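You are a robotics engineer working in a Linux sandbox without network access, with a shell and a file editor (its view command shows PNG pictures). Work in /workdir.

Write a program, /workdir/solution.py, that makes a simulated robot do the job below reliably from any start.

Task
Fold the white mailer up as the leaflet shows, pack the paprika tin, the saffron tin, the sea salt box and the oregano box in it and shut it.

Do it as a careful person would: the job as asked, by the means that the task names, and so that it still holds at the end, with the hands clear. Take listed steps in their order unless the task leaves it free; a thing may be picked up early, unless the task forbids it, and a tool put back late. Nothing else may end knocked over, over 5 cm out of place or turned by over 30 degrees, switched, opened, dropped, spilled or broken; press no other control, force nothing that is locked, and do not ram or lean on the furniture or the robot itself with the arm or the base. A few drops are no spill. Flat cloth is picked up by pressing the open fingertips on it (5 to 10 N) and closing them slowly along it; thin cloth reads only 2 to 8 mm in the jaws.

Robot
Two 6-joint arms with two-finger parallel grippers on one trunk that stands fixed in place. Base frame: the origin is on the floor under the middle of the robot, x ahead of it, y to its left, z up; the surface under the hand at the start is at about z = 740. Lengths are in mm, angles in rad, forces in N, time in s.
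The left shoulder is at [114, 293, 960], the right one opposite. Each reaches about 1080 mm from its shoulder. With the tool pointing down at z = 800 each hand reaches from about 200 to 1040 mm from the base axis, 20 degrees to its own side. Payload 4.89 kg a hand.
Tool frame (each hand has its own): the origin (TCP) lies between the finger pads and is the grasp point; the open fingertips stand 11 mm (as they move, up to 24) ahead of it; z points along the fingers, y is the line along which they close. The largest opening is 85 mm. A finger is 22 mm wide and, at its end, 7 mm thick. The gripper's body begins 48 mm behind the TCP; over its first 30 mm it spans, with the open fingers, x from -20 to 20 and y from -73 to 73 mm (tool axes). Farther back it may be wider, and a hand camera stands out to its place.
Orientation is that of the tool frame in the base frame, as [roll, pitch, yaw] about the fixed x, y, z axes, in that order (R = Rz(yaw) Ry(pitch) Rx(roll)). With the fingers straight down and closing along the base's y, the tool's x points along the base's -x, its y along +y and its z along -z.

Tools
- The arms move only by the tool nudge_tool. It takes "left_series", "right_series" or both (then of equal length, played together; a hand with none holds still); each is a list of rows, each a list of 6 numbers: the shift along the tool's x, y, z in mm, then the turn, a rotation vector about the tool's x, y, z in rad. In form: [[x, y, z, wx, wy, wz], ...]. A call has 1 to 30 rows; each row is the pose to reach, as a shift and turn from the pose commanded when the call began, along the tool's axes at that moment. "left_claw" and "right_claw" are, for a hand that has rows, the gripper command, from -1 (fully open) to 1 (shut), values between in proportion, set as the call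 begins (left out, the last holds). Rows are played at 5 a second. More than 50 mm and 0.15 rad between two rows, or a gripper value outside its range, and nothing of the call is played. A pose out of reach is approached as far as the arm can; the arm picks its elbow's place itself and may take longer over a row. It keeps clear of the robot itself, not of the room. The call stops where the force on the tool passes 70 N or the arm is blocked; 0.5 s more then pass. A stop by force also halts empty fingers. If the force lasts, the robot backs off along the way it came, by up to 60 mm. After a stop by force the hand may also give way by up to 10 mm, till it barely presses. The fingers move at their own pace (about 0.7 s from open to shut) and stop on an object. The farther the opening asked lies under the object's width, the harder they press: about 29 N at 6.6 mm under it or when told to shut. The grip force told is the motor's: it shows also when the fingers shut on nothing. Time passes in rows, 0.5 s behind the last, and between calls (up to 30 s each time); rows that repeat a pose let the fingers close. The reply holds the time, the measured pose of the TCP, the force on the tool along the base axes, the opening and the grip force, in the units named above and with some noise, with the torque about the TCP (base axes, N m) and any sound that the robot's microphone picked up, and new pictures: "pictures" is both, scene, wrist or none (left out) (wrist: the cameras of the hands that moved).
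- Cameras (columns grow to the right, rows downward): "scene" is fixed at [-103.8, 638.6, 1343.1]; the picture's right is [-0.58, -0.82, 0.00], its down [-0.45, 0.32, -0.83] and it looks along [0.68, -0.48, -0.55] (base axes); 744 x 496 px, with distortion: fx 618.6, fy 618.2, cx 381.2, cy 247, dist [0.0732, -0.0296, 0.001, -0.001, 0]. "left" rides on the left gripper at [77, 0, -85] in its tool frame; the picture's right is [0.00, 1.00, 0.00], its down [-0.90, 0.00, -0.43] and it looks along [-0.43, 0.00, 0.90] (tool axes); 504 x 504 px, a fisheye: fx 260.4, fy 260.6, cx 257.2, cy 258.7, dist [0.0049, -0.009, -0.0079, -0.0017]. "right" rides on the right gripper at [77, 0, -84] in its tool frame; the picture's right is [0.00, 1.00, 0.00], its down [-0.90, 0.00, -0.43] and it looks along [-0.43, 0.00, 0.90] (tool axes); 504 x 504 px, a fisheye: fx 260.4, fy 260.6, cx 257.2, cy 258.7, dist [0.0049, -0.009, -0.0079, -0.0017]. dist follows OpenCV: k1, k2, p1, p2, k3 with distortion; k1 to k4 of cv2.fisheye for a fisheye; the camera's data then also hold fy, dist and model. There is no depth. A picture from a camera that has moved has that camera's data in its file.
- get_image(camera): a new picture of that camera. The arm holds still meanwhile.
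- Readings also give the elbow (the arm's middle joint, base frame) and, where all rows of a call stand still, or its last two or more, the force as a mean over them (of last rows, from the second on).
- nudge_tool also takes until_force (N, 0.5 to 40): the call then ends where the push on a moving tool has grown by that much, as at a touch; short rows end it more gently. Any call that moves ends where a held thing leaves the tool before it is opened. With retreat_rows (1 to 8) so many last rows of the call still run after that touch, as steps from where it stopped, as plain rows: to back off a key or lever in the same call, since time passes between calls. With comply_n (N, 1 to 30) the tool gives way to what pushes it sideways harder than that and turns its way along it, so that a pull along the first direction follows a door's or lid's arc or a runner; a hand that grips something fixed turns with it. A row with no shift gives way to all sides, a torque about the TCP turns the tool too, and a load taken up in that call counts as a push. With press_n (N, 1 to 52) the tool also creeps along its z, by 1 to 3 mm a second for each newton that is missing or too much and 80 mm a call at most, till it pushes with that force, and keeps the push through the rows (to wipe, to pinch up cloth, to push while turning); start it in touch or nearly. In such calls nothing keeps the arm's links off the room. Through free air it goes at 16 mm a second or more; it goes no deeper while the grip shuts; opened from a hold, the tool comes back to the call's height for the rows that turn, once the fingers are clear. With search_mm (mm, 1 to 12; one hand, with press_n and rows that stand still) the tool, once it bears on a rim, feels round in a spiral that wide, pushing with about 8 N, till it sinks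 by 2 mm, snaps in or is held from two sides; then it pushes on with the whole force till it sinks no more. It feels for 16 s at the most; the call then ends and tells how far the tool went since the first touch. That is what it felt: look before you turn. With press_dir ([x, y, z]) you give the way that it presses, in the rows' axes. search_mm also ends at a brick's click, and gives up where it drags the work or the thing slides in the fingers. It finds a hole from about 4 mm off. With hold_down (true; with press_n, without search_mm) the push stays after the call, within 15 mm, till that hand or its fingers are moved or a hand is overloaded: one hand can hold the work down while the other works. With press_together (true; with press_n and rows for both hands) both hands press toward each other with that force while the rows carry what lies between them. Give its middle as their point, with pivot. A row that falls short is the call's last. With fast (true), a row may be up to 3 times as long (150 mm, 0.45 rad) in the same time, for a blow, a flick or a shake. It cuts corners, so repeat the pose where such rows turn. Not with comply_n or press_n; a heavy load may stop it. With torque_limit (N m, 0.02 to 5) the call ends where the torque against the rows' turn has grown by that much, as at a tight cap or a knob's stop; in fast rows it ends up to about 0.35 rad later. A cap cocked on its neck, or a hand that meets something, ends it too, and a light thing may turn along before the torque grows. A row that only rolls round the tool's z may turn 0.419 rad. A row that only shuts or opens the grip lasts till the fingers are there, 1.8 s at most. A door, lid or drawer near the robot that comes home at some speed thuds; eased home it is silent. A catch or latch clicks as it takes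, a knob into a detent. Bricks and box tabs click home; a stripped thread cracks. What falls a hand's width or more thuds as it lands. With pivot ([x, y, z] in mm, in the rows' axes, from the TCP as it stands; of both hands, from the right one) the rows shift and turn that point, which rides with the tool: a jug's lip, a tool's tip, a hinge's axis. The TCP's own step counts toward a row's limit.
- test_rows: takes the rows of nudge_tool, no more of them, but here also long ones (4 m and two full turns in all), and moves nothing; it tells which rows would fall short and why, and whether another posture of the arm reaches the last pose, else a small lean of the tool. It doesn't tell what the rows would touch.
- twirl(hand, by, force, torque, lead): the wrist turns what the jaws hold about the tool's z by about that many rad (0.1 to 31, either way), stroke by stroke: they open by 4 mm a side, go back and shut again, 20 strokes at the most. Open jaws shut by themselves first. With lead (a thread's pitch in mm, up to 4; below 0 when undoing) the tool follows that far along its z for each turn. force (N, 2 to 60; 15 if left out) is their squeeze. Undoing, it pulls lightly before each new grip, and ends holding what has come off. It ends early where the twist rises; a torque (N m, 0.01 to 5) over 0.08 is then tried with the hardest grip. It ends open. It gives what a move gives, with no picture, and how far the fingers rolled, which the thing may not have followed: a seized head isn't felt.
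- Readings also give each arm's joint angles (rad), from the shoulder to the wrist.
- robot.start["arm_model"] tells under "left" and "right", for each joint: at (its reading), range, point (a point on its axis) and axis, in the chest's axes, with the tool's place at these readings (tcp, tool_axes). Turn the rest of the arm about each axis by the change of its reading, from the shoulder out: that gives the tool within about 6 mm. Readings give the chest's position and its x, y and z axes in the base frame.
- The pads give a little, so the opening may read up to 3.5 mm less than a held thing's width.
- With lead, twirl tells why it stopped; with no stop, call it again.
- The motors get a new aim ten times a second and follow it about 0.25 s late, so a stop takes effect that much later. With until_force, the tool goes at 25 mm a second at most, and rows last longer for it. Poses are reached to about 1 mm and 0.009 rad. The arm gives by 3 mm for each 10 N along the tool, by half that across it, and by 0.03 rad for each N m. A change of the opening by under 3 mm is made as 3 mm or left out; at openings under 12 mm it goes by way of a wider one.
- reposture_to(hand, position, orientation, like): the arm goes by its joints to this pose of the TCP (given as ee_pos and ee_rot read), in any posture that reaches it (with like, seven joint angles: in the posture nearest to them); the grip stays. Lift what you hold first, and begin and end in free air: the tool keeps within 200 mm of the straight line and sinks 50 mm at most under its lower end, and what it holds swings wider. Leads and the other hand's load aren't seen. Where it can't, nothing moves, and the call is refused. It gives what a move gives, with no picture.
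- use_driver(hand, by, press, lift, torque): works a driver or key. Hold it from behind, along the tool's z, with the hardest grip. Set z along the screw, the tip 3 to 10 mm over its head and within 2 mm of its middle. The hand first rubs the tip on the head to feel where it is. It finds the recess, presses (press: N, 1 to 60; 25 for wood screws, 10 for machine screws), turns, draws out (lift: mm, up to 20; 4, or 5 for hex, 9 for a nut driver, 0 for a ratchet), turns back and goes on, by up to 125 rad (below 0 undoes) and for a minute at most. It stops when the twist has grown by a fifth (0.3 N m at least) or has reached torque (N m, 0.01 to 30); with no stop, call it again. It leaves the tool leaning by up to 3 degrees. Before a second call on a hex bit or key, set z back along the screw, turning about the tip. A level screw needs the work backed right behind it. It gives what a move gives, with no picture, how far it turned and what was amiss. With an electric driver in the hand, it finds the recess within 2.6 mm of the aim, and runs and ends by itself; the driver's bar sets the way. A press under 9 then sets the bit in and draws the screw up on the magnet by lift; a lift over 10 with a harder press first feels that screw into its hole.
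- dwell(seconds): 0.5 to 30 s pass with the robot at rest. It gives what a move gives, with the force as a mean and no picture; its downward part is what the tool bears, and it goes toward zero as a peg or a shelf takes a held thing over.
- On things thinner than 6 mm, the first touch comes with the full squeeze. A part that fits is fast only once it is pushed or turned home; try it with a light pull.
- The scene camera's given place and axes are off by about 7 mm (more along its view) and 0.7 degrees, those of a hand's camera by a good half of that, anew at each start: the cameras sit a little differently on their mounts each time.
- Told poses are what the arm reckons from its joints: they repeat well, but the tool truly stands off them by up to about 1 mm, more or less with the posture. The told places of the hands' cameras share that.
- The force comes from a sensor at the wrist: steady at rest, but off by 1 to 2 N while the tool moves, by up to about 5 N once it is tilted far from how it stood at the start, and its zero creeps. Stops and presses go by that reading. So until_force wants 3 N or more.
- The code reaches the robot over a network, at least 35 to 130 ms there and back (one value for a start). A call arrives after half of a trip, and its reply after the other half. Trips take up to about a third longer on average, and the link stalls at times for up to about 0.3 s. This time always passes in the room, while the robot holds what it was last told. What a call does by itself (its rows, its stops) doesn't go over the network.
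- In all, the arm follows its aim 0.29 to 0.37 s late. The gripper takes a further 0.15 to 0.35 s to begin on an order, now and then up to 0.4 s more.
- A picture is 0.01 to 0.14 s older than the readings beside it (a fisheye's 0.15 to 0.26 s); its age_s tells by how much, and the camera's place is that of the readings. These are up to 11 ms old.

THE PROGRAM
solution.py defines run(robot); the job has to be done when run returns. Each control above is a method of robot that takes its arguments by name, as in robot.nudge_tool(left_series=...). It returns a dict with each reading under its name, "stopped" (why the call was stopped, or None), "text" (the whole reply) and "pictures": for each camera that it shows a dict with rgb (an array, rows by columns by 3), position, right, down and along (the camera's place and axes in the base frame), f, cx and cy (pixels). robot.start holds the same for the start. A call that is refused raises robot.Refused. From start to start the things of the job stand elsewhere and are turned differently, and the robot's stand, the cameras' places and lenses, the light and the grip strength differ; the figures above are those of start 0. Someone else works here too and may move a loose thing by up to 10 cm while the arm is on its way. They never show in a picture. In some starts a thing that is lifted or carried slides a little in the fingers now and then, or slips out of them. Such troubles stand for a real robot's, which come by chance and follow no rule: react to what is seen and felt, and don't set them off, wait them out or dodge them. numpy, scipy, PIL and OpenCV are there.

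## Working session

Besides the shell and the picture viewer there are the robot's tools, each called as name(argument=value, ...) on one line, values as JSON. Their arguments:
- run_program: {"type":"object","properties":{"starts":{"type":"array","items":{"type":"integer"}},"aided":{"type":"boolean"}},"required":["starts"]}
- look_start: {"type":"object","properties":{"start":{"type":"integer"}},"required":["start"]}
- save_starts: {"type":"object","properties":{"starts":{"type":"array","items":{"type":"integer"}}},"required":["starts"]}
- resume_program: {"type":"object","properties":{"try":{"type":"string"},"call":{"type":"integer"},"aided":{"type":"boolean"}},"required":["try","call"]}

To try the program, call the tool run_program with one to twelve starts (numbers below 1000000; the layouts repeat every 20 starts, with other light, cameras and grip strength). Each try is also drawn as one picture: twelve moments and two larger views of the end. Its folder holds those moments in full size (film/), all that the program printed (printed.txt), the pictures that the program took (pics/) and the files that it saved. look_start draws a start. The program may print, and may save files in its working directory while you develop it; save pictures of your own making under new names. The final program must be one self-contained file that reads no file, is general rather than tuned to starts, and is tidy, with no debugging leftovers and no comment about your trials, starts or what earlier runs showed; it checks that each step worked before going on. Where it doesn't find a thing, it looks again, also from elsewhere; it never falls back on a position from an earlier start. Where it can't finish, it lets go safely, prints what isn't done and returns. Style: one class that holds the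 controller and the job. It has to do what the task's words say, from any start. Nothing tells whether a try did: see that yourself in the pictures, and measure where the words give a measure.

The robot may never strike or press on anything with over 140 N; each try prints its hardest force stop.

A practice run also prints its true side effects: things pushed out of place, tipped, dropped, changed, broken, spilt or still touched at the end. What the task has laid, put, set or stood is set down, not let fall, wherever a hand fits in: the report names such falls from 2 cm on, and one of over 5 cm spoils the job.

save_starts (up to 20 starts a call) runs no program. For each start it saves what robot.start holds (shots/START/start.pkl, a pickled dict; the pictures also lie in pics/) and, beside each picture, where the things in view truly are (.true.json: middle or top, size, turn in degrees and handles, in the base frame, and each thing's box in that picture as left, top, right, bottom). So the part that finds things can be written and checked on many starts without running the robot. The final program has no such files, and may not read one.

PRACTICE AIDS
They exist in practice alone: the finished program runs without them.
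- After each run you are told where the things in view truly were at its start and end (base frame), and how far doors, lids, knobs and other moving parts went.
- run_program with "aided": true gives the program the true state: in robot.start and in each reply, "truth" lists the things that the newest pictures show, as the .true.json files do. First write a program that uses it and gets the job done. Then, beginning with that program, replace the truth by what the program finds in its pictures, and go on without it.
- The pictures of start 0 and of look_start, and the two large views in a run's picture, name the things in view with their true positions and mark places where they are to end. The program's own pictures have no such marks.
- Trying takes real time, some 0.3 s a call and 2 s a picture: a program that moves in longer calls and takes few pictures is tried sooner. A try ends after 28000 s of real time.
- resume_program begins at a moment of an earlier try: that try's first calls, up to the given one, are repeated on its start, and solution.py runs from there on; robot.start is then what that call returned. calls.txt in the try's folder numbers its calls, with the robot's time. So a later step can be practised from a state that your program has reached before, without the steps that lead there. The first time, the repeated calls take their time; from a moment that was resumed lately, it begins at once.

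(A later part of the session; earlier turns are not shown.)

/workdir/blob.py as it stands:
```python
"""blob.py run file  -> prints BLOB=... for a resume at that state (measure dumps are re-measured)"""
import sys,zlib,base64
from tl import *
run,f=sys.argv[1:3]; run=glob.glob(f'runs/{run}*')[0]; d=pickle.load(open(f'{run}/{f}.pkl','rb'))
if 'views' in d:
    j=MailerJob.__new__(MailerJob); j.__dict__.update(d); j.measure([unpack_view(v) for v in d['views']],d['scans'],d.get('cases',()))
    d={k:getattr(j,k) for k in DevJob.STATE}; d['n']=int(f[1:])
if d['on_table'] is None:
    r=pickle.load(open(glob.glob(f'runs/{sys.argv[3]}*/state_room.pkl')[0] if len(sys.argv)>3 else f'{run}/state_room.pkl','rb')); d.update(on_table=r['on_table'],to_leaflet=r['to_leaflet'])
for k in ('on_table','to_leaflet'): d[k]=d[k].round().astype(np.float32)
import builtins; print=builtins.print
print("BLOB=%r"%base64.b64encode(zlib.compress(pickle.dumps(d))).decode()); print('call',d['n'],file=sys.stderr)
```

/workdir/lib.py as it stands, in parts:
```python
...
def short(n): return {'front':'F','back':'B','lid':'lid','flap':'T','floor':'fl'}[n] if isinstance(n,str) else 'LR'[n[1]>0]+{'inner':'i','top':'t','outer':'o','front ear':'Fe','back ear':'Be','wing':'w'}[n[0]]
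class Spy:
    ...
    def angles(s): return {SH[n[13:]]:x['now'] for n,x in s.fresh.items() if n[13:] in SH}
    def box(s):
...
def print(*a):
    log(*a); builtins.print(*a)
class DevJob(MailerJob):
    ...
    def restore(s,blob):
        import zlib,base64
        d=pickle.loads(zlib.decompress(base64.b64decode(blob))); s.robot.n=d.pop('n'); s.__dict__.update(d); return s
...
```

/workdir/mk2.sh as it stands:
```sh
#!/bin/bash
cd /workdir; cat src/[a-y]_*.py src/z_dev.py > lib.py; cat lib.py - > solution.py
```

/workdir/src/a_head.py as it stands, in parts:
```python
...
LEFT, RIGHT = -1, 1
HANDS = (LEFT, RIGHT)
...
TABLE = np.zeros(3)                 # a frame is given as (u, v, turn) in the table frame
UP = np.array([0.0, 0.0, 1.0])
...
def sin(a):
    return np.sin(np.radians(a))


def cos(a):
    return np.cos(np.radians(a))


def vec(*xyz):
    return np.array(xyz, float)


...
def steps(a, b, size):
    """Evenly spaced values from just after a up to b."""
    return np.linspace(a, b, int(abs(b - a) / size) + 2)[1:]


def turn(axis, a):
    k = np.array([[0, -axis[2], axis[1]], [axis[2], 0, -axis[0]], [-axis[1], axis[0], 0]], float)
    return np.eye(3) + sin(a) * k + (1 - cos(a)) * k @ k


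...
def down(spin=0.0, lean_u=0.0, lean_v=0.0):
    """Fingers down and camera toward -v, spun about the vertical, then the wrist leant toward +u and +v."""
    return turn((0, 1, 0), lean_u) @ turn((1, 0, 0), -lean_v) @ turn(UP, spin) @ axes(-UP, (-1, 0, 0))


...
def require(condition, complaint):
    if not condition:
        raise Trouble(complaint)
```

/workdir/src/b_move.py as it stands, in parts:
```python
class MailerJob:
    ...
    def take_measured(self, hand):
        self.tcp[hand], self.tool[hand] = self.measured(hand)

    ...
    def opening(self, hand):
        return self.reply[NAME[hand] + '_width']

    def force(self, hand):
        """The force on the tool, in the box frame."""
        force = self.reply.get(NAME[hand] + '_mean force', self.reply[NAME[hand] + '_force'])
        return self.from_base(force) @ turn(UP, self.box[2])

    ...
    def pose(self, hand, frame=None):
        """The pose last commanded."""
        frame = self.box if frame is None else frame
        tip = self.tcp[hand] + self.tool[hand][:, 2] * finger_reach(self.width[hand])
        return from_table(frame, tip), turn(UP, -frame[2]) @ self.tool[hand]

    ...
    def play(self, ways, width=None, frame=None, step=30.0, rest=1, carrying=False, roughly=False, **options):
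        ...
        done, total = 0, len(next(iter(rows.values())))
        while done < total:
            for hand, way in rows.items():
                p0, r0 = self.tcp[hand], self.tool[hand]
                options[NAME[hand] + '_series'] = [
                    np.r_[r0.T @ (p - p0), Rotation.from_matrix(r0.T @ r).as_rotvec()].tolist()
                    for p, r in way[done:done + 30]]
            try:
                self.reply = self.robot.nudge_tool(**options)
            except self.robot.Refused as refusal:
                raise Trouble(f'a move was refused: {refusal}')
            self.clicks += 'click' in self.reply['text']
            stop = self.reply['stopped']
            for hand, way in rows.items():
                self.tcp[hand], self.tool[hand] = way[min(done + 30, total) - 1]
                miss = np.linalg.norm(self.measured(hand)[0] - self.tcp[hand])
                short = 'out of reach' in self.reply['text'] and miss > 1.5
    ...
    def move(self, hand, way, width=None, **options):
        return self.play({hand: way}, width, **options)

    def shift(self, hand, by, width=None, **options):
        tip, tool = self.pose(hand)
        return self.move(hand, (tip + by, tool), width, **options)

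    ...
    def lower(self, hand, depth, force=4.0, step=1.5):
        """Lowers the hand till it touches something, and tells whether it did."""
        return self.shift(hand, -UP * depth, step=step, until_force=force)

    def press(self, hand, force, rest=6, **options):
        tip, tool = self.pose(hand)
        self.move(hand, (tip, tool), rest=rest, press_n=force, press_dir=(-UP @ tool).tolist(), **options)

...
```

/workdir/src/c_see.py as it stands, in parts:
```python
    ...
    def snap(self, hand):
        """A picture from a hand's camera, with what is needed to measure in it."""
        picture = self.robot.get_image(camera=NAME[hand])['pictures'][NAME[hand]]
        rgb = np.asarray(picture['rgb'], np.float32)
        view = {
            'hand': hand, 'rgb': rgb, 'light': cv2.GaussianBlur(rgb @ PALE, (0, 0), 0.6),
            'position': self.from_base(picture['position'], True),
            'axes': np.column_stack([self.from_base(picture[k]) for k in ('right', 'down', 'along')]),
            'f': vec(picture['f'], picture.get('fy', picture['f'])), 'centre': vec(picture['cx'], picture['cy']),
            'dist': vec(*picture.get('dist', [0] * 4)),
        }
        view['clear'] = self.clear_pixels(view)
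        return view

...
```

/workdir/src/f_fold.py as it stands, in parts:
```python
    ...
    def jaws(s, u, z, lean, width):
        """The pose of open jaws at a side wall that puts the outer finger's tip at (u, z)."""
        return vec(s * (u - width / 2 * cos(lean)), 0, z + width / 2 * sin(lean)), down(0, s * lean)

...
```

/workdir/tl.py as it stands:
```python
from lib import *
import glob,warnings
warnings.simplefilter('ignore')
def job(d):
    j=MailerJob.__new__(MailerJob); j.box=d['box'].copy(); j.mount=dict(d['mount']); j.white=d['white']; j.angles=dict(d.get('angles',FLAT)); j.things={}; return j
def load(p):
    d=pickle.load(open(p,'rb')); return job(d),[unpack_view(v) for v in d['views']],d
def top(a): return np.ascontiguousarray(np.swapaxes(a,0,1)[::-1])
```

run_program(starts=[20,21,22,23,24,25])

```text
start 20: the program ran to its end; ended at 934 s after 426 calls; force stops 0; side effects: none; picture: runs/082_start20/film.png
truly, at the start (base frame, mm): white mailer middle [468.0, 108.0, 741.0], turned -96.0 degrees; paprika tin middle [585.0, 433.0, 749.0], turned -142.0 degrees; white mailer inside top [472.0, 107.0, 743.0], turned -96.0 degrees; saffron tin middle [560.0, -94.0, 748.0], turned -84.0 degrees; sea salt box middle [543.0, -170.0, 749.0], turned 179.0 degrees; oregano box middle [397.0, 443.0, 749.0], turned 154.0 degrees; white mailer right lid wing middle [612.0, -5.0, 741.0], turned to 0.0 degrees (shut 90.0, open 0.0); white mailer right back ear middle [532.0, -7.0, 741.0], turned to 0.0 degrees (shut 90.0, open 0.0); white mailer right wall top middle [452.0, -36.0, 741.0], turned to -0.0 degrees (shut 90.0, open 0.0); white mailer lid middle [622.0, 91.0, 741.0], turned to -0.0 degrees (shut 90.0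, open 0.0); white mailer right inner wall middle [449.0, -65.0, 741.0], turned to -0.0 degrees (shut 90.0, open 0.0); white mailer right outer wall middle [455.0, -6.0, 741.0], turned to -0.0 degrees (shut 90.0, open 0.0); white mailer back wall middle [546.0, 99.0, 741.0], turned to -0.0 degrees (shut 90.0, open 0.0); white mailer tuck flap middle [694.0, 82.0, 741.0], turned to -0.0 degrees (shut 90.0, open 0.0); white mailer right front ear middle [380.0, 10.0, 741.0], turned to -0.0 degrees (shut 90.0, open 0.0); white mailer left lid wing middle [633.0, 186.0, 741.0], turned to 0.0 degrees (shut 90.0, open 0.0)
truly, at the end (base frame, mm): white mailer left wall top middle [460.0, 89.0, 794.0], turned to 94.5 degrees (shut 90.0, open 0.0); white mailer right wall top middle [464.0, -82.0, 794.0], turned to 94.9 degrees (shut 90.0, open 0.0); white mailer lid middle [462.0, 3.0, 792.0], turned to 91.4 degrees (shut 90.0, open 0.0); white mailer left lid wing middle [461.0, 79.0, 773.0], turned to 93.7 degrees (shut 90.0, open 0.0); white mailer right lid wing middle [464.0, -73.0, 773.0], turned to 92.2 degrees (shut 90.0, open 0.0); white mailer left inner wall middle [460.0, 85.0, 768.0], turned to 84.7 degrees (shut 90.0, open 0.0); white mailer left outer wall middle [460.0, 92.0, 768.0], turned to 89.5 degrees (shut 90.0, open 0.0); white mailer right inner wall middle [463.0, -78.0, 768.0], turned to 84.3 degrees (shut 90.0, open 0.0); white mailer right outer wall middle [464.0, -85.0, 768.0], turned to 89.5 degrees (shut 90.0, open 0.0); white mailer front wall middle [410.0, 2.0, 768.0], turned to 89.2 degrees (shut 90.0, open 0.0); white mailer tuck flap middle [413.0, 2.0, 767.0], turned to 88.1 degrees (shut 90.0, open 0.0); white mailer back wall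 middle [513.0, 5.0, 768.0], turned to 91.2 degrees (shut 90.0, open 0.0); mailer leaflet middle [815.0, 172.0, 873.0], turned -84.0 degrees
truly, parts that move: white mailer right lid wing turns from 90 (shut) to 0 (open) degrees: 0 at the start, -0.3 to 169.3 on the way, 92.2 at the end; white mailer right back ear turns from 90 (shut) to 0 (open) degrees: 0 at the start, -12.2 to 146.4 on the way, 89.4 at the end; white mailer right wall top turns from 90 (shut) to 0 (open) degrees: -0 at the start, -0 to 99 on the way, 94.9 at the end; white mailer lid turns from 90 (shut) to 0 (open) degrees: -0 at the start, -52.4 to 91.4 on the way, 91.4 at the end; white mailer right inner wall turns from 90 (shut) to 0 (open) degrees: -0 at the start, -0 to 98.7 on the way, 84.3 at the end; white mailer right outer wall turns from 90 (shut) to 0 (open) degrees: -0 at the start, -0.1 to 90.5 on the way, 89.5 at the end; white mailer back wall turns from 90 (shut) to 0 (open) degrees: -0 at the start, -0 to 131.9 on the way, 91.2 at the end; white mailer tuck flap turns from 90 (shut) to 0 (open) degrees: -0 at the start, -0.7 to 114.1 on the way, 88.1 at the end
The mailer is folded, packed and shut.

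start 21: the program ran to its end; ended at 920 s after 407 calls; force stops 0; side effects: none; picture: runs/082_start21/film.png
truly, at the start (base frame, mm): white mailer middle [505.0, 11.0, 741.0], turned -162.0 degrees; paprika tin middle [454.0, 182.0, 749.0], turned 133.0 degrees; white mailer inside top [507.0, 7.0, 743.0], turned -162.0 degrees; saffron tin middle [396.0, -352.0, 748.0], turned 56.0 degrees; sea salt box middle [549.0, -394.0, 749.0], turned 104.0 degrees; oregano box middle [587.0, 233.0, 749.0], turned -4.0 degrees; white mailer tuck flap middle [577.0, -204.0, 741.0], turned to -0.0 degrees (shut 90.0, open 0.0); white mailer left front ear middle [583.0, 118.0, 741.0], turned to -0.0 degrees (shut 90.0, open 0.0); white mailer right lid wing middle [463.0, -166.0, 741.0], turned to 0.0 degrees (shut 90.0, open 0.0); white mailer left inner wall middle [670.0, 66.0, 741.0], turned to -0.0 degrees (shut 90.0, open 0.0); white mailer left wall top middle [643.0, 57.0, 741.0], turned to -0.0 degrees (shut 90.0, open 0.0); white mailer lid middle [554.0, -135.0, 741.0], turned to -0.0 degrees (shut 90.0, open 0.0); white mailer left outer wall middle [615.0, 48.0, 741.0], turned to -0.0 degrees (shut 90.0, open 0.0); white mailer right back ear middle [428.0, -95.0, 741.0], turned to 0.0 degrees (shut 90.0, open 0.0); white mailer front wall middle [481.0, 85.0, 741.0], turned to 0.0 degrees (shut 90.0, open 0.0); white mailer back wall middle [530.0, -63.0, 741.0], turned to -0.0 degrees (shut 90.0, open 0.0)
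truly, at the end (base frame, mm): white mailer left wall top middle [520.0, 85.0, 794.0], turned to 94.7 degrees (shut 90.0, open 0.0); white mailer right wall top middle [522.0, -86.0, 794.0], turned to 94.9 degrees (shut 90.0, open 0.0); white mailer lid middle [521.0, 0.0, 792.0], turned to 91.3 degrees (shut 90.0, open 0.0); white mailer left lid wing middle [521.0, 75.0, 773.0], turned to 94.4 degrees (shut 90.0, open 0.0); white mailer right lid wing middle [522.0, -76.0, 773.0], turned to 94.0 degrees (shut 90.0, open 0.0); white mailer left inner wall middle [520.0, 81.0, 768.0], turned to 84.5 degrees (shut 90.0, open 0.0); white mailer left outer wall middle [520.0, 88.0, 768.0], turned to 89.5 degrees (shut 90.0, open 0.0); white mailer right inner wall middle [522.0, -82.0, 768.0], turned to 84.3 degrees (shut 90.0, open 0.0); white mailer right outer wall middle [522.0, -89.0, 768.0], turned to 89.5 degrees (shut 90.0, open 0.0); white mailer front wall middle [469.0, -1.0, 768.0], turned to 89.2 degrees (shut 90.0, open 0.0); white mailer tuck flap middle [472.0, -1.0, 767.0], turned to 88.2 degrees (shut 90.0, open 0.0); white mailer back wall middle [572.0, 0.0, 768.0], turned to 91.3 degrees (shut 90.0, open 0.0); mailer leaflet middle [898.0, -109.0, 873.0], turned -87.0 degrees
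truly, parts that move: white mailer tuck flap turns from 90 (shut) to 0 (open) degrees: -0 at the start, -0.6 to 116.2 on the way, 88.2 at the end; white mailer left front ear turns from 90 (shut) to 0 (open) degrees: -0 at the start, -0 to 145.6 on the way, 89.4 at the end; white mailer right lid wing turns from 90 (shut) to 0 (open) degrees: 0 at the start, 0 to 170.7 on the way, 94 at the end; white mailer left inner wall turns from 90 (shut) to 0 (open) degrees: -0 at the start, -0 to 109.7 on the way, 84.5 at the end; white mailer left wall top turns from 90 (shut) to 0 (open) degrees: -0 at the start, -0 to 98.8 on the way, 94.7 at the end; white mailer lid turns from 90 (shut) to 0 (open) degrees: -0 at the start, -53.9 to 91.3 on the way, 91.3 at the end; white mailer left outer wall turns from 90 (shut) to 0 (open) degrees: -0 at the start, -0.1 to 90.5 on the way, 89.5 at the end; white mailer right back ear turns from 90 (shut) to 0 (open) degrees: 0 at the start, -11.8 to 143.4 on the way, 89.4 at the end
The mailer is folded, packed and shut.

start 22: the program ran to its end; ended at 1047 s after 474 calls; force stops 0; side effects: none; picture: runs/082_start22/film.png
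truly, at the start (base frame, mm): white mailer middle [476.0, -63.0, 741.0], turned -147.0 degrees; paprika tin middle [609.0, 169.0, 749.0], turned -75.0 degrees; white mailer inside top [478.0, -66.0, 743.0], turned -147.0 degrees; saffron tin middle [421.0, -370.0, 748.0], turned -19.0 degrees; sea salt box middle [375.0, -235.0, 749.0], turned -10.0 degrees; oregano box middle [341.0, 177.0, 749.0], turned -5.0 degrees; white mailer left front ear middle [525.0, 59.0, 741.0], turned to -0.0 degrees (shut 90.0, open 0.0); white mailer tuck flap middle [598.0, -254.0, 741.0], turned to -0.0 degrees (shut 90.0, open 0.0); white mailer left wall top middle [598.0, 15.0, 741.0], turned to -0.0 degrees (shut 90.0, open 0.0); white mailer left inner wall middle [623.0, 31.0, 741.0], turned to -0.0 degrees (shut 90.0, open 0.0); white mailer left outer wall middle [573.0, -1.0, 741.0], turned to -0.0 degrees (shut 90.0, open 0.0); white mailer front wall middle [434.0, 3.0, 741.0], turned to 0.0 degrees (shut 90.0, open 0.0); white mailer right lid wing middle [479.0, -245.0, 741.0], turned to 0.0 degrees (shut 90.0, open 0.0); white mailer left back ear middle [608.0, -70.0, 741.0], turned to 0.0 degrees (shut 90.0, open 0.0); white mailer lid middle [559.0, -193.0, 741.0], turned to -0.0 degrees (shut 90.0, open 0.0); white mailer back wall middle [518.0, -129.0, 741.0], turned to -0.0 degrees (shut 90.0, open 0.0)
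truly, at the end (base frame, mm): white mailer right wall top middle [451.0, -85.0, 794.0], turned to 95.0 degrees (shut 90.0, open 0.0); white mailer left wall top middle [455.0, 85.0, 794.0], turned to 94.1 degrees (shut 90.0, open 0.0); white mailer lid middle [454.0, 0.0, 792.0], turned to 91.5 degrees (shut 90.0, open 0.0); white mailer right lid wing middle [452.0, -76.0, 773.0], turned to 94.5 degrees (shut 90.0, open 0.0); white mailer left lid wing middle [455.0, 76.0, 773.0], turned to 93.8 degrees (shut 90.0, open 0.0); white mailer right inner wall middle [451.0, -81.0, 768.0], turned to 84.2 degrees (shut 90.0, open 0.0); white mailer right outer wall middle [451.0, -89.0, 768.0], turned to 89.5 degrees (shut 90.0, open 0.0); white mailer left inner wall middle [455.0, 81.0, 768.0], turned to 85.1 degrees (shut 90.0, open 0.0); white mailer left outer wall middle [455.0, 88.0, 768.0], turned to 89.5 degrees (shut 90.0, open 0.0); white mailer front wall middle [401.0, 1.0, 768.0], turned to 89.3 degrees (shut 90.0, open 0.0); white mailer tuck flap middle [404.0, 1.0, 767.0], turned to 88.0 degrees (shut 90.0, open 0.0); white mailer back wall middle [504.0, -1.0, 768.0], turned to 91.1 degrees (shut 90.0, open 0.0); mailer leaflet middle [830.0, -77.0, 873.0], turned -103.0 degrees
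truly, parts that move: white mailer left front ear turns from 90 (shut) to 0 (open) degrees: -0 at the start, -0 to 145.9 on the way, 89.4 at the end; white mailer tuck flap turns from 90 (shut) to 0 (open) degrees: -0 at the start, -0.6 to 115 on the way, 88 at the end; white mailer left wall top turns from 90 (shut) to 0 (open) degrees: -0 at the start, -0 to 98.8 on the way, 94.1 at the end; white mailer left inner wall turns from 90 (shut) to 0 (open) degrees: -0 at the start, -0 to 109.9 on the way, 85.1 at the end; white mailer left outer wall turns from 90 (shut) to 0 (open) degrees: -0 at the start, -0.1 to 90.5 on the way, 89.5 at the end; white mailer front wall turns from 90 (shut) to 0 (open) degrees: 0 at the start, 0 to 131 on the way, 89.3 at the end; white mailer right lid wing turns from 90 (shut) to 0 (open) degrees: 0 at the start, 0 to 171.4 on the way, 94.5 at the end; white mailer left back ear turns from 90 (shut) to 0 (open) degrees: 0 at the start, 0 to 144.7 on the way, 89.4 at the end
Trouble with shutting the lid: the flap did not go in.
Trouble with shutting the lid: the flap did not go in.
The mailer is folded, packed and shut.

start 23: the program ran to its end; ended at 898 s after 408 calls; force stops 0; side effects: none; picture: runs/082_start23/film.png
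truly, at the start (base frame, mm): white mailer middle [526.0, -101.0, 741.0], turned 52.0 degrees; paprika tin middle [316.0, 283.0, 749.0], turned 40.0 degrees; white mailer inside top [522.0, -98.0, 743.0], turned 52.0 degrees; saffron tin middle [347.0, -370.0, 748.0], turned -82.0 degrees; sea salt box middle [472.0, -383.0, 749.0], turned 75.0 degrees; oregano box middle [538.0, 238.0, 749.0], turned -67.0 degrees; white mailer left front ear middle [521.0, -232.0, 741.0], turned to -0.0 degrees (shut 90.0, open 0.0); white mailer right back ear middle [530.0, 31.0, 741.0], turned to 0.0 degrees (shut 90.0, open 0.0); white mailer right inner wall middle [632.0, 37.0, 741.0], turned to -0.0 degrees (shut 90.0, open 0.0); white mailer right lid wing middle [461.0, 70.0, 741.0], turned to 0.0 degrees (shut 90.0, open 0.0); white mailer right wall top middle [614.0, 14.0, 741.0], turned to -0.0 degrees (shut 90.0, open 0.0); white mailer right outer wall middle [596.0, -10.0, 741.0], turned to -0.0 degrees (shut 90.0, open 0.0); white mailer left inner wall middle [419.0, -238.0, 741.0], turned to -0.0 degrees (shut 90.0, open 0.0); white mailer left wall top middle [437.0, -215.0, 741.0], turned to -0.0 degrees (shut 90.0, open 0.0); white mailer left outer wall middle [455.0, -192.0, 741.0], turned to -0.0 degrees (shut 90.0, open 0.0); white mailer back wall middle [464.0, -53.0, 741.0], turned to -0.0 degrees (shut 90.0, open 0.0)
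truly, at the end (base frame, mm): white mailer left wall top middle [466.0, 83.0, 794.0], turned to 94.7 degrees (shut 90.0, open 0.0); white mailer right wall top middle [469.0, -87.0, 794.0], turned to 94.8 degrees (shut 90.0, open 0.0); white mailer lid middle [468.0, -2.0, 792.0], turned to 91.3 degrees (shut 90.0, open 0.0); white mailer left lid wing middle [467.0, 74.0, 773.0], turned to 92.6 degrees (shut 90.0, open 0.0); white mailer right lid wing middle [469.0, -77.0, 773.0], turned to 94.4 degrees (shut 90.0, open 0.0); white mailer left inner wall middle [466.0, 80.0, 768.0], turned to 84.5 degrees (shut 90.0, open 0.0); white mailer left outer wall middle [466.0, 87.0, 768.0], turned to 89.5 degrees (shut 90.0, open 0.0); white mailer right inner wall middle [469.0, -83.0, 768.0], turned to 84.4 degrees (shut 90.0, open 0.0); white mailer right outer wall middle [469.0, -90.0, 768.0], turned to 89.5 degrees (shut 90.0, open 0.0); white mailer front wall middle [416.0, -3.0, 768.0], turned to 89.2 degrees (shut 90.0, open 0.0); white mailer tuck flap middle [419.0, -3.0, 767.0], turned to 88.2 degrees (shut 90.0, open 0.0); white mailer back wall middle [518.0, -1.0, 768.0], turned to 91.3 degrees (shut 90.0, open 0.0); mailer leaflet middle [833.0, -3.0, 873.0], turned -90.0 degrees
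truly, parts that move: white mailer left front ear turns from 90 (shut) to 0 (open) degrees: -0 at the start, -0 to 147.6 on the way, 89.4 at the end; white mailer right back ear turns from 90 (shut) to 0 (open) degrees: 0 at the start, -12 to 142.8 on the way, 89.4 at the end; white mailer right inner wall turns from 90 (shut) to 0 (open) degrees: -0 at the start, -0 to 109.6 on the way, 84.4 at the end; white mailer right lid wing turns from 90 (shut) to 0 (open) degrees: 0 at the start, 0 to 171.8 on the way, 94.4 at the end; white mailer right wall top turns from 90 (shut) to 0 (open) degrees: -0 at the start, -0 to 98.4 on the way, 94.8 at the end; white mailer right outer wall turns from 90 (shut) to 0 (open) degrees: -0 at the start, -0.1 to 90.5 on the way, 89.5 at the end; white mailer left inner wall turns from 90 (shut) to 0 (open) degrees: -0 at the start, -0 to 100.2 on the way, 84.5 at the end; white mailer left wall top turns from 90 (shut) to 0 (open) degrees: -0 at the start, -0 to 98.9 on the way, 94.7 at the end
The mailer is folded, packed and shut.

start 24: the program ran to its end; ended at 890 s after 403 calls; force stops 0; side effects: none; picture: runs/082_start24/film.png
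truly, at the start (base frame, mm): white mailer middle [483.0, -97.0, 741.0], turned -58.0 degrees; paprika tin middle [514.0, 173.0, 749.0], turned -94.0 degrees; white mailer inside top [486.0, -95.0, 743.0], turned -58.0 degrees; saffron tin middle [390.0, -323.0, 748.0], turned -54.0 degrees; sea salt box middle [639.0, -319.0, 749.0], turned -96.0 degrees; oregano box middle [467.0, 314.0, 749.0], turned 80.0 degrees; white mailer left lid wing middle [564.0, 66.0, 741.0], turned to 0.0 degrees (shut 90.0, open 0.0); white mailer left back ear middle [491.0, 34.0, 741.0], turned to 0.0 degrees (shut 90.0, open 0.0); white mailer lid middle [614.0, -16.0, 741.0], turned to -0.0 degrees (shut 90.0, open 0.0); white mailer tuck flap middle [676.0, 23.0, 741.0], turned to -0.0 degrees (shut 90.0, open 0.0); white mailer left wall top middle [406.0, 25.0, 741.0], turned to -0.0 degrees (shut 90.0, open 0.0); white mailer back wall middle [549.0, -56.0, 741.0], turned to -0.0 degrees (shut 90.0, open 0.0); white mailer left outer wall middle [422.0, 0.0, 741.0], turned to -0.0 degrees (shut 90.0, open 0.0); white mailer left inner wall middle [391.0, 50.0, 741.0], turned to -0.0 degrees (shut 90.0, open 0.0); white mailer right lid wing middle [665.0, -97.0, 741.0], turned to 0.0 degrees (shut 90.0, open 0.0); mailer leaflet middle [842.0, -12.0, 873.0], turned -81.0 degrees
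truly, at the end (base frame, mm): white mailer left wall top middle [464.0, 84.0, 794.0], turned to 94.5 degrees (shut 90.0, open 0.0); white mailer right wall top middle [474.0, -86.0, 794.0], turned to 94.8 degrees (shut 90.0, open 0.0); white mailer lid middle [469.0, -1.0, 792.0], turned to 91.2 degrees (shut 90.0, open 0.0); white mailer left lid wing middle [465.0, 74.0, 773.0], turned to 94.3 degrees (shut 90.0, open 0.0); white mailer right lid wing middle [474.0, -77.0, 773.0], turned to 93.4 degrees (shut 90.0, open 0.0); white mailer left inner wall middle [464.0, 80.0, 768.0], turned to 84.7 degrees (shut 90.0, open 0.0); white mailer left outer wall middle [463.0, 87.0, 768.0], turned to 89.5 degrees (shut 90.0, open 0.0); white mailer right inner wall middle [473.0, -82.0, 768.0], turned to 84.4 degrees (shut 90.0, open 0.0); white mailer right outer wall middle [474.0, -89.0, 768.0], turned to 89.5 degrees (shut 90.0, open 0.0); white mailer front wall middle [417.0, -4.0, 768.0], turned to 89.1 degrees (shut 90.0, open 0.0); white mailer tuck flap middle [420.0, -4.0, 767.0], turned to 88.3 degrees (shut 90.0, open 0.0); white mailer back wall middle [519.0, 2.0, 768.0], turned to 91.4 degrees (shut 90.0, open 0.0); mailer leaflet middle [842.0, -12.0, 873.0], turned -81.0 degrees
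truly, parts that move: white mailer left lid wing turns from 90 (shut) to 0 (open) degrees: 0 at the start, 0 to 172 on the way, 94.3 at the end; white mailer left back ear turns from 90 (shut) to 0 (open) degrees: 0 at the start, 0 to 144.4 on the way, 89.4 at the end; white mailer lid turns from 90 (shut) to 0 (open) degrees: -0 at the start, -53.9 to 91.3 on the way, 91.2 at the end; white mailer tuck flap turns from 90 (shut) to 0 (open) degrees: -0 at the start, -0.3 to 114.8 on the way, 88.3 at the end; white mailer left wall top turns from 90 (shut) to 0 (open) degrees: -0 at the start, -0 to 98.8 on the way, 94.5 at the end; white mailer back wall turns from 90 (shut) to 0 (open) degrees: -0 at the start, -0 to 132.6 on the way, 91.4 at the end; white mailer left outer wall turns from 90 (shut) to 0 (open) degrees: -0 at the start, -0.1 to 90.5 on the way, 89.5 at the end; white mailer left inner wall turns from 90 (shut) to 0 (open) degrees: -0 at the start, -0 to 109.4 on the way, 84.7 at the end
The mailer is folded, packed and shut.

start 25: the program ran to its end; ended at 739 s after 263 calls; force stops 0; side effects: kit box right side is still touched; kit box right inner is still touched; picture: runs/082_start25/film.png
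truly, at the start (base frame, mm): white mailer middle [484.0, -53.0, 741.0], turned -105.0 degrees; paprika tin middle [471.0, 355.0, 749.0], turned -150.0 degrees; white mailer inside top [488.0, -54.0, 743.0], turned -105.0 degrees; saffron tin middle [396.0, -334.0, 748.0], turned -162.0 degrees; sea salt box middle [498.0, -296.0, 749.0], turned -43.0 degrees; oregano box middle [620.0, 181.0, 749.0], turned -131.0 degrees; white mailer left inner wall middle [529.0, 115.0, 741.0], turned to -0.0 degrees (shut 90.0, open 0.0); white mailer left wall top middle [522.0, 87.0, 741.0], turned to -0.0 degrees (shut 90.0, open 0.0); white mailer left outer wall middle [514.0, 58.0, 741.0], turned to -0.0 degrees (shut 90.0, open 0.0); white mailer right lid wing middle [609.0, -186.0, 741.0], turned to 0.0 degrees (shut 90.0, open 0.0); white mailer left back ear middle [586.0, 31.0, 741.0], turned to 0.0 degrees (shut 90.0, open 0.0); white mailer left front ear middle [438.0, 71.0, 741.0], turned to -0.0 degrees (shut 90.0, open 0.0); white mailer right back ear middle [530.0, -176.0, 741.0], turned to 0.0 degrees (shut 90.0, open 0.0); white mailer left lid wing middle [659.0, 0.0, 741.0], turned to 0.0 degrees (shut 90.0, open 0.0); white mailer right inner wall middle [439.0, -220.0, 741.0], turned to -0.0 degrees (shut 90.0, open 0.0); white mailer right wall top middle [446.0, -192.0, 741.0], turned to -0.0 degrees (shut 90.0, open 0.0)
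truly, at the end (base frame, mm): white mailer middle [437.0, -120.0, 959.0], turned 0.0 degrees; paprika tin middle [416.0, 324.0, 749.0], turned -180.0 degrees; white mailer inside top [437.0, -118.0, 963.0], turned 0.0 degrees; saffron tin middle [396.0, -334.0, 748.0], turned -162.0 degrees; sea salt box middle [625.0, -295.0, 749.0], turned 0.0 degrees; oregano box middle [629.0, 263.0, 749.0], turned 180.0 degrees; white mailer right wall top middle [522.0, -153.0, 1003.0], turned to 59.4 degrees (shut 90.0, open 0.0); white mailer right inner wall middle [519.0, -138.0, 983.0], turned to 120.1 degrees (shut 90.0, open 0.0); white mailer right outer wall middle [525.0, -136.0, 980.0], turned to 90.5 degrees (shut 90.0, open 0.0); white mailer right front ear middle [522.0, -160.0, 962.0], turned to 89.9 degrees (shut 90.0, open 0.0); white mailer right lid wing middle [534.0, -118.0, 1083.0], turned to 0.0 degrees (shut 90.0, open 0.0); white mailer back wall middle [437.0, -94.0, 1012.0], turned to 87.7 degrees (shut 90.0, open 0.0); white mailer front wall middle [437.0, -178.0, 949.0], turned to 87.3 degrees (shut 90.0, open 0.0); white mailer lid middle [437.0, -118.0, 1083.0], turned to -23.9 degrees (shut 90.0, open 0.0); white mailer tuck flap middle [438.0, -131.0, 1154.0], turned to -0.0 degrees (shut 90.0, open 0.0); white mailer left back ear middle [343.0, -110.0, 999.0], turned to 65.1 degrees (shut 90.0, open 0.0)
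truly, parts that move: white mailer left inner wall turns from 90 (shut) to 0 (open) degrees: -0 at the start, -0 to -0 on the way, -0 at the end; white mailer left wall top turns from 90 (shut) to 0 (open) degrees: -0 at the start, -0 to 6.2 on the way, 1.3 at the end; white mailer left outer wall turns from 90 (shut) to 0 (open) degrees: -0 at the start, -0 to 13.4 on the way, 0.7 at the end; white mailer right lid wing turns from 90 (shut) to 0 (open) degrees: 0 at the start, 0 to 0.1 on the way, 0 at the end; white mailer left back ear turns from 90 (shut) to 0 (open) degrees: 0 at the start, 0 to 144.3 on the way, 65.1 at the end; white mailer left front ear turns from 90 (shut) to 0 (open) degrees: -0 at the start, -0 to 146.1 on the way, 66.9 at the end; white mailer right back ear turns from 90 (shut) to 0 (open) degrees: 0 at the start, -12.3 to 144.2 on the way, 89.9 at the end; white mailer left lid wing turns from 90 (shut) to 0 (open) degrees: 0 at the start, 0 to 0 on the way, -0 at the end
Trouble with the right side wall: the mailer was lost from sight.
Trouble with the right side wall: the mailer was lost from sight.
Trouble with the right side wall: the mailer was lost from sight.
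Trouble with the right side wall: the mailer was lost from sight.
Not done: the right side wall, the left side strip, the left side wall, packing the paprika tin, packing the saffron tin, packing the sea salt box, packing the oregano box, the lid's wings, the tuck flap, shutting the lid.
```

View /workdir/runs/082_start25/film.png

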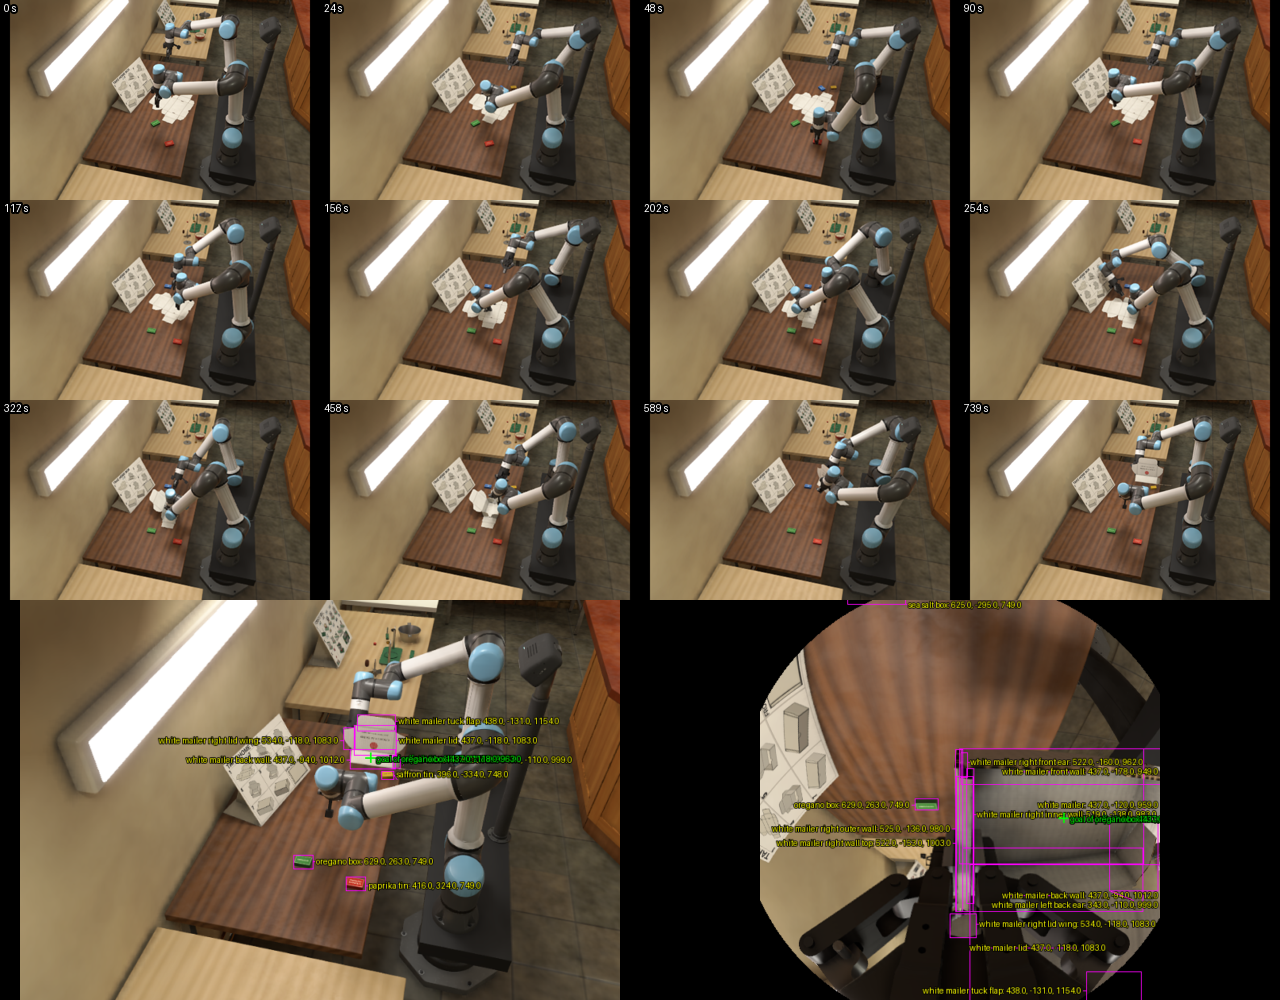

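```bash
cd /workdir && sed -n 160,235p runs/082_start25/calls.txt | sed 's/nudge_tool/n/; s/get_image/IMG/; s/ s / /' | tr '\n' ';'; ls runs/082_start25/pics | grep png | tail -50 | tr '\n' ' '; ls runs/082_start25/film
```

```text
160 388.4 n;161 388.5 IMG;162 388.6 IMG;163 392.9 n;164 395.9 n;165 399.2 n;166 402.5 n;167 404.9 n;168 407.5 n;169 409.8 n;170 409.9 IMG;171 410.0 IMG;172 413.7 n;173 416.5 n;174 418.6 n;175 422.1 n;176 424.1 n;177 425.6 n;178 428.4 n;179 428.5 IMG;180 428.6 IMG;181 433.6 n;182 435.8 n;183 441.6 n;184 444.9 n;185 448.5 n;186 448.6 IMG;187 448.7 IMG;188 452.1 n;189 455.1 n;190 457.8 n;191 457.8 IMG;192 457.9 IMG;193 461.3 n;194 464.9 n;195 466.4 n;196 468.0 n;197 469.6 n;198 471.1 n;199 472.8 n;200 474.3 n;201 476.5 n;202 478.2 n;203 479.8 n;204 479.9 IMG;205 480.0 IMG;206 485.9 n;207 488.1 n;208 490.1 n;209 492.5 n;210 494.0 n;211 495.6 n;212 499.7 n;213 502.5 n;214 504.1 n;215 506.4 n;216 507.9 n;217 509.5 n;218 511.1 n;219 513.5 n;220 515.6 n;221 517.6 n;222 519.6 n;223 520.8 n;224 524.3 n;225 526.9 n;226 529.5 n;227 532.0 n;228 535.6 n;229 535.7 IMG;230 535.8 IMG;231 545.9 n;232 546.0 IMG;233 546.1 IMG;234 557.2 n;235 557.3 IMG;120_left.png 121_right.png 133_left.png 134_right.png 142_left.png 143_right.png 158_left.png 159_right.png 167_left.png 168_right.png 177_left.png 178_right.png 187_left.png 188_right.png 198_left.png 199_right.png 208_left.png 209_right.png 217_left.png 218_right.png 225_left.png 226_right.png 231_left.png 232_right.png 244_left.png 245_right.png 271_left.png 272_right.png 275_left.png 276_right.png 278_left.png 279_right.png 281_left.png 282_right.png 285_left.png 286_right.png 288_left.png 289_right.png 292_left.png 293_right.png 295_left.png 296_right.png 299_left.png 300_right.png 302_left.png 303_right.png 306_left.png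 307_right.png 309_left.png 310_right.png 00_0s.png
01_24s.png
02_48s.png
03_90s.png
04_117s.png
05_156s.png
06_202s.png
07_254s.png
08_322s.png
09_458s.png
10_589s.png
11_739s.png
```

```bash
cd /workdir && python3 blob.py 070_start5 state_stripR > v/blob; cat > v/t25.py <<'EOF'
def setup(robot):
    j=DevJob(robot).restore(BLOB); s=RIGHT
    for h in HANDS: j.take_measured(h)
    j.width={LEFT:37,RIGHT:28}; j.holding={LEFT:'ears'}
    def at(a, width):
        radius = np.interp(a, (40, 90), (92, 87))
        return j.jaws(s, 91.3 + radius * cos(a) + width / 2, radius * sin(a) - 1.65 - width * 0.866, 60, width)
    tip,tool=j.pose(s,TABLE); p,t=at(21,28); R=tool@t.T; yaw=np.degrees(np.arctan2(R[1,0],R[0,0]))
    j.box=np.r_[(tip-turn(UP,yaw)@p)[:2],yaw]
    for c in ('left','right'): j.robot.get_image(camera=c)
    print(np.round(j.box,1),j.robot.box(),{short(k):round(v) for k,v in j.robot.angles().items()})
    j.trace=('',); j.peek=('Ro','Rt','Ri')
    return j,s,at
EOF
(cat v/blob v/t25.py; cat <<'EOF'
def run(robot):
    self,s,at=setup(robot)
    self.move(s, [at(a, 28) for a in steps(21, 60, 7)])
    self.move(s, [at(a, 44) for a in steps(60, 90, 7)], 44)
    self.move(s, [self.jaws(s, 90.3, 46, lean, 44) for lean in (60, 45)], step=6)
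    for width in (36, 28):
        self.move(s, self.jaws(s, 90.3, 46, 45, width), width, rest=3)
    for z, lean in ((46, 30), (44, 15), (40, 5), (33, 0)):
        self.move(s, [self.jaws(s, 90.3, z, lean, 28)], step=4)
    print({short(k):round(v) for k,v in self.robot.angles().items()})
EOF
) | ./mk2.sh
```

```text
call 160
```

resume_program(try="082_start25", call=206, aided=true)

```text
start 25: the program ran to its end; ended at 503 s after 20 calls; force stops 0; side effects: kit box left front ear is still touched; kit box left back ear is still touched; kit box right side is still touched; kit box right inner is still touched; picture: runs/083_start25/film.png
truly, at the start (base frame, mm): white mailer middle [484.0, -53.0, 741.0], turned -105.0 degrees; paprika tin middle [471.0, 355.0, 749.0], turned -150.0 degrees; white mailer inside top [488.0, -54.0, 743.0], turned -105.0 degrees; saffron tin middle [396.0, -334.0, 748.0], turned -162.0 degrees; sea salt box middle [498.0, -296.0, 749.0], turned -43.0 degrees; oregano box middle [620.0, 181.0, 749.0], turned -131.0 degrees; white mailer left inner wall middle [529.0, 115.0, 741.0], turned to -0.0 degrees (shut 90.0, open 0.0); white mailer left wall top middle [522.0, 87.0, 741.0], turned to -0.0 degrees (shut 90.0, open 0.0); white mailer left outer wall middle [514.0, 58.0, 741.0], turned to -0.0 degrees (shut 90.0, open 0.0); white mailer right lid wing middle [609.0, -186.0, 741.0], turned to 0.0 degrees (shut 90.0, open 0.0); white mailer left back ear middle [586.0, 31.0, 741.0], turned to 0.0 degrees (shut 90.0, open 0.0); white mailer left front ear middle [438.0, 71.0, 741.0], turned to -0.0 degrees (shut 90.0, open 0.0); white mailer right back ear middle [530.0, -176.0, 741.0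], turned to 0.0 degrees (shut 90.0, open 0.0); white mailer left lid wing middle [659.0, 0.0, 741.0], turned to 0.0 degrees (shut 90.0, open 0.0); white mailer right inner wall middle [439.0, -220.0, 741.0], turned to -0.0 degrees (shut 90.0, open 0.0); white mailer right wall top middle [446.0, -192.0, 741.0], turned to -0.0 degrees (shut 90.0, open 0.0)
truly, at the end (base frame, mm): white mailer middle [522.0, 0.0, 741.0], turned -91.0 degrees; paprika tin middle [416.0, 324.0, 749.0], turned -180.0 degrees; white mailer inside top [526.0, 0.0, 743.0], turned -91.0 degrees; saffron tin middle [396.0, -334.0, 748.0], turned -162.0 degrees; sea salt box middle [625.0, -295.0, 749.0], turned 0.0 degrees; oregano box middle [629.0, 263.0, 749.0], turned 180.0 degrees; white mailer right wall top middle [520.0, -86.0, 796.0], turned to 71.8 degrees (shut 90.0, open 0.0); white mailer right inner wall middle [520.0, -65.0, 778.0], turned to 66.3 degrees (shut 90.0, open 0.0); white mailer right outer wall middle [520.0, -89.0, 768.0], turned to 89.6 degrees (shut 90.0, open 0.0); white mailer right back ear middle [549.0, -86.0, 766.0], turned to 89.5 degrees (shut 90.0, open 0.0); white mailer right front ear middle [492.0, -85.0, 766.0], turned to 89.5 degrees (shut 90.0, open 0.0); white mailer left back ear middle [552.0, 88.0, 766.0], turned to 80.8 degrees (shut 90.0, open 0.0); white mailer left front ear middle [494.0, 89.0, 766.0], turned to 78.5 degrees (shut 90.0, open 0.0); white mailer left outer wall middle [524.0, 115.0, 742.0], turned to 0.9 degrees (shut 90.0, open 0.0); white mailer left lid wing middle [598.0, 94.0, 839.0], turned to -0.0 degrees (shut 90.0, open 0.0); white mailer left wall top middle [524.0, 144.0, 742.0], turned to -0.0 degrees (shut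 90.0, open 0.0)
truly, parts that move: white mailer left inner wall turns from 90 (shut) to 0 (open) degrees: -0 at the start, -0 to -0 on the way, -0 at the end; white mailer left wall top turns from 90 (shut) to 0 (open) degrees: -0 at the start, -0 to -0 on the way, -0 at the end; white mailer left outer wall turns from 90 (shut) to 0 (open) degrees: -0 at the start, -0 to 1.1 on the way, 0.9 at the end; white mailer right lid wing turns from 90 (shut) to 0 (open) degrees: 0 at the start, 0 to 0.1 on the way, 0 at the end; white mailer left back ear turns from 90 (shut) to 0 (open) degrees: 0 at the start, 0 to 144.3 on the way, 80.8 at the end; white mailer left front ear turns from 90 (shut) to 0 (open) degrees: -0 at the start, -0 to 146.1 on the way, 78.5 at the end; white mailer right back ear turns from 90 (shut) to 0 (open) degrees: 0 at the start, -12.3 to 144.2 on the way, 89.5 at the end; white mailer left lid wing turns from 90 (shut) to 0 (open) degrees: 0 at the start, 0 to 0 on the way, -0 at the end
[-3.000e-01  5.236e+02 -1.100e+00] [  0.94596912 521.5369821   -1.04822601] {'LBe': 80, 'LFe': 78, 'Ri': 15, 'Lo': 0, 'Rt': 1, 'Lw': 0, 'Lt': 0, 'Ro': 39, 'Li': 0, 'B': 91, 'F': 92, 'RBe': 86}
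   164  r 142.9,-0.1,64.3 F 1.7,0.9,0.7 w28 Ri=15 Rt=1 Ro=56
   166  r 102.4,-0.6,66.3 F 2.6,1.2,1.5 w44 Rt=3 Ri=17 Ro=84
   168  r 75.5,0.0,62.3 F 4.0,1.4,1.7 w44 Rt=26 Ri=32 Ro=90
   170  r 76.9,-0.0,59.3 F 1.0,1.1,4.2 w36 Rt=28 Ri=35 Ro=90
   172  r 79.6,-0.3,57.4 F 0.3,1.5,5.5 w29 Rt=32 Ri=36 Ro=90
   174  r 78.6,0.1,54.0 F 1.9,1.3,3.4 w28 Rt=49 Ri=35 Ro=90
   176  r 77.1,0.6,49.5 F 2.3,0.7,4.7 w28 Rt=67 Ri=36 Ro=90
   178  r 76.4,0.1,43.1 F 0.2,0.4,4.6 w28 Rt=70 Ri=53 Ro=90
   180  r 76.5,0.0,34.5 F 0.5,0.0,4.9 w29 Rt=72 Ri=66 Ro=90
{'Rt': 72, 'Ri': 66, 'Ro': 90, 'RBe': 90, 'RFe': 90, 'LBe': 81, 'LFe': 78, 'Lo': 1, 'Lw': 0, 'Lt': 0, 'Rw': 0}
```

```bash
cd /workdir && cat > v/t25.py <<'EOF'
def setup(robot):
    j=DevJob(robot).restore(BLOB)
    for h in HANDS: j.take_measured(h)
    j.width={LEFT:0,RIGHT:0}; j.holding={}
    for c in ('left','right'): j.robot.get_image(camera=c)
    j.box=j.robot.box()+(-1.2,2,0); print(np.round(j.box,1))
    return j
EOF
(cat v/blob v/t25.py; cat <<'EOF'
def run(robot):
    self=setup(robot); tool = down(-90)
    def show(t):
        self.robot.get_image(camera='right'); A=self.robot.angles(); print(t,np.round(self.tip(LEFT),1),round(self.opening(LEFT),1),np.round(self.force(LEFT),1),A.get('front'),A.get('back'))
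    self.move(LEFT, [(vec(-110, 0, 140), tool), (vec(-90, 0, 90), tool), (vec(-90, 0, 63), tool)], 60, rest=2)
    require(self.lower(LEFT, 16, step=1), 'the left ears were not felt')
    for width in (50, 40, 30):
        self.press(LEFT, 7, rest=3)
        self.move(LEFT, (vec(-90, 0, self.pose(LEFT)[0][2] - 3.5), tool), width, rest=3); show(width)
    self.press(LEFT, 16, hold_down=True); show('p')
    self.shift(LEFT, UP * 4.5, 37, rest=4); show('4.5/37')
    for k in range(4):
        self.shift(LEFT, UP * 0.7, rest=4); show('up')
    self.shift(LEFT, 0, 41, rest=4); show('41')
    self.shift(LEFT, UP * 0.7, rest=4); show('up')
EOF
) | ./mk2.sh
```

```text
(no output)
```

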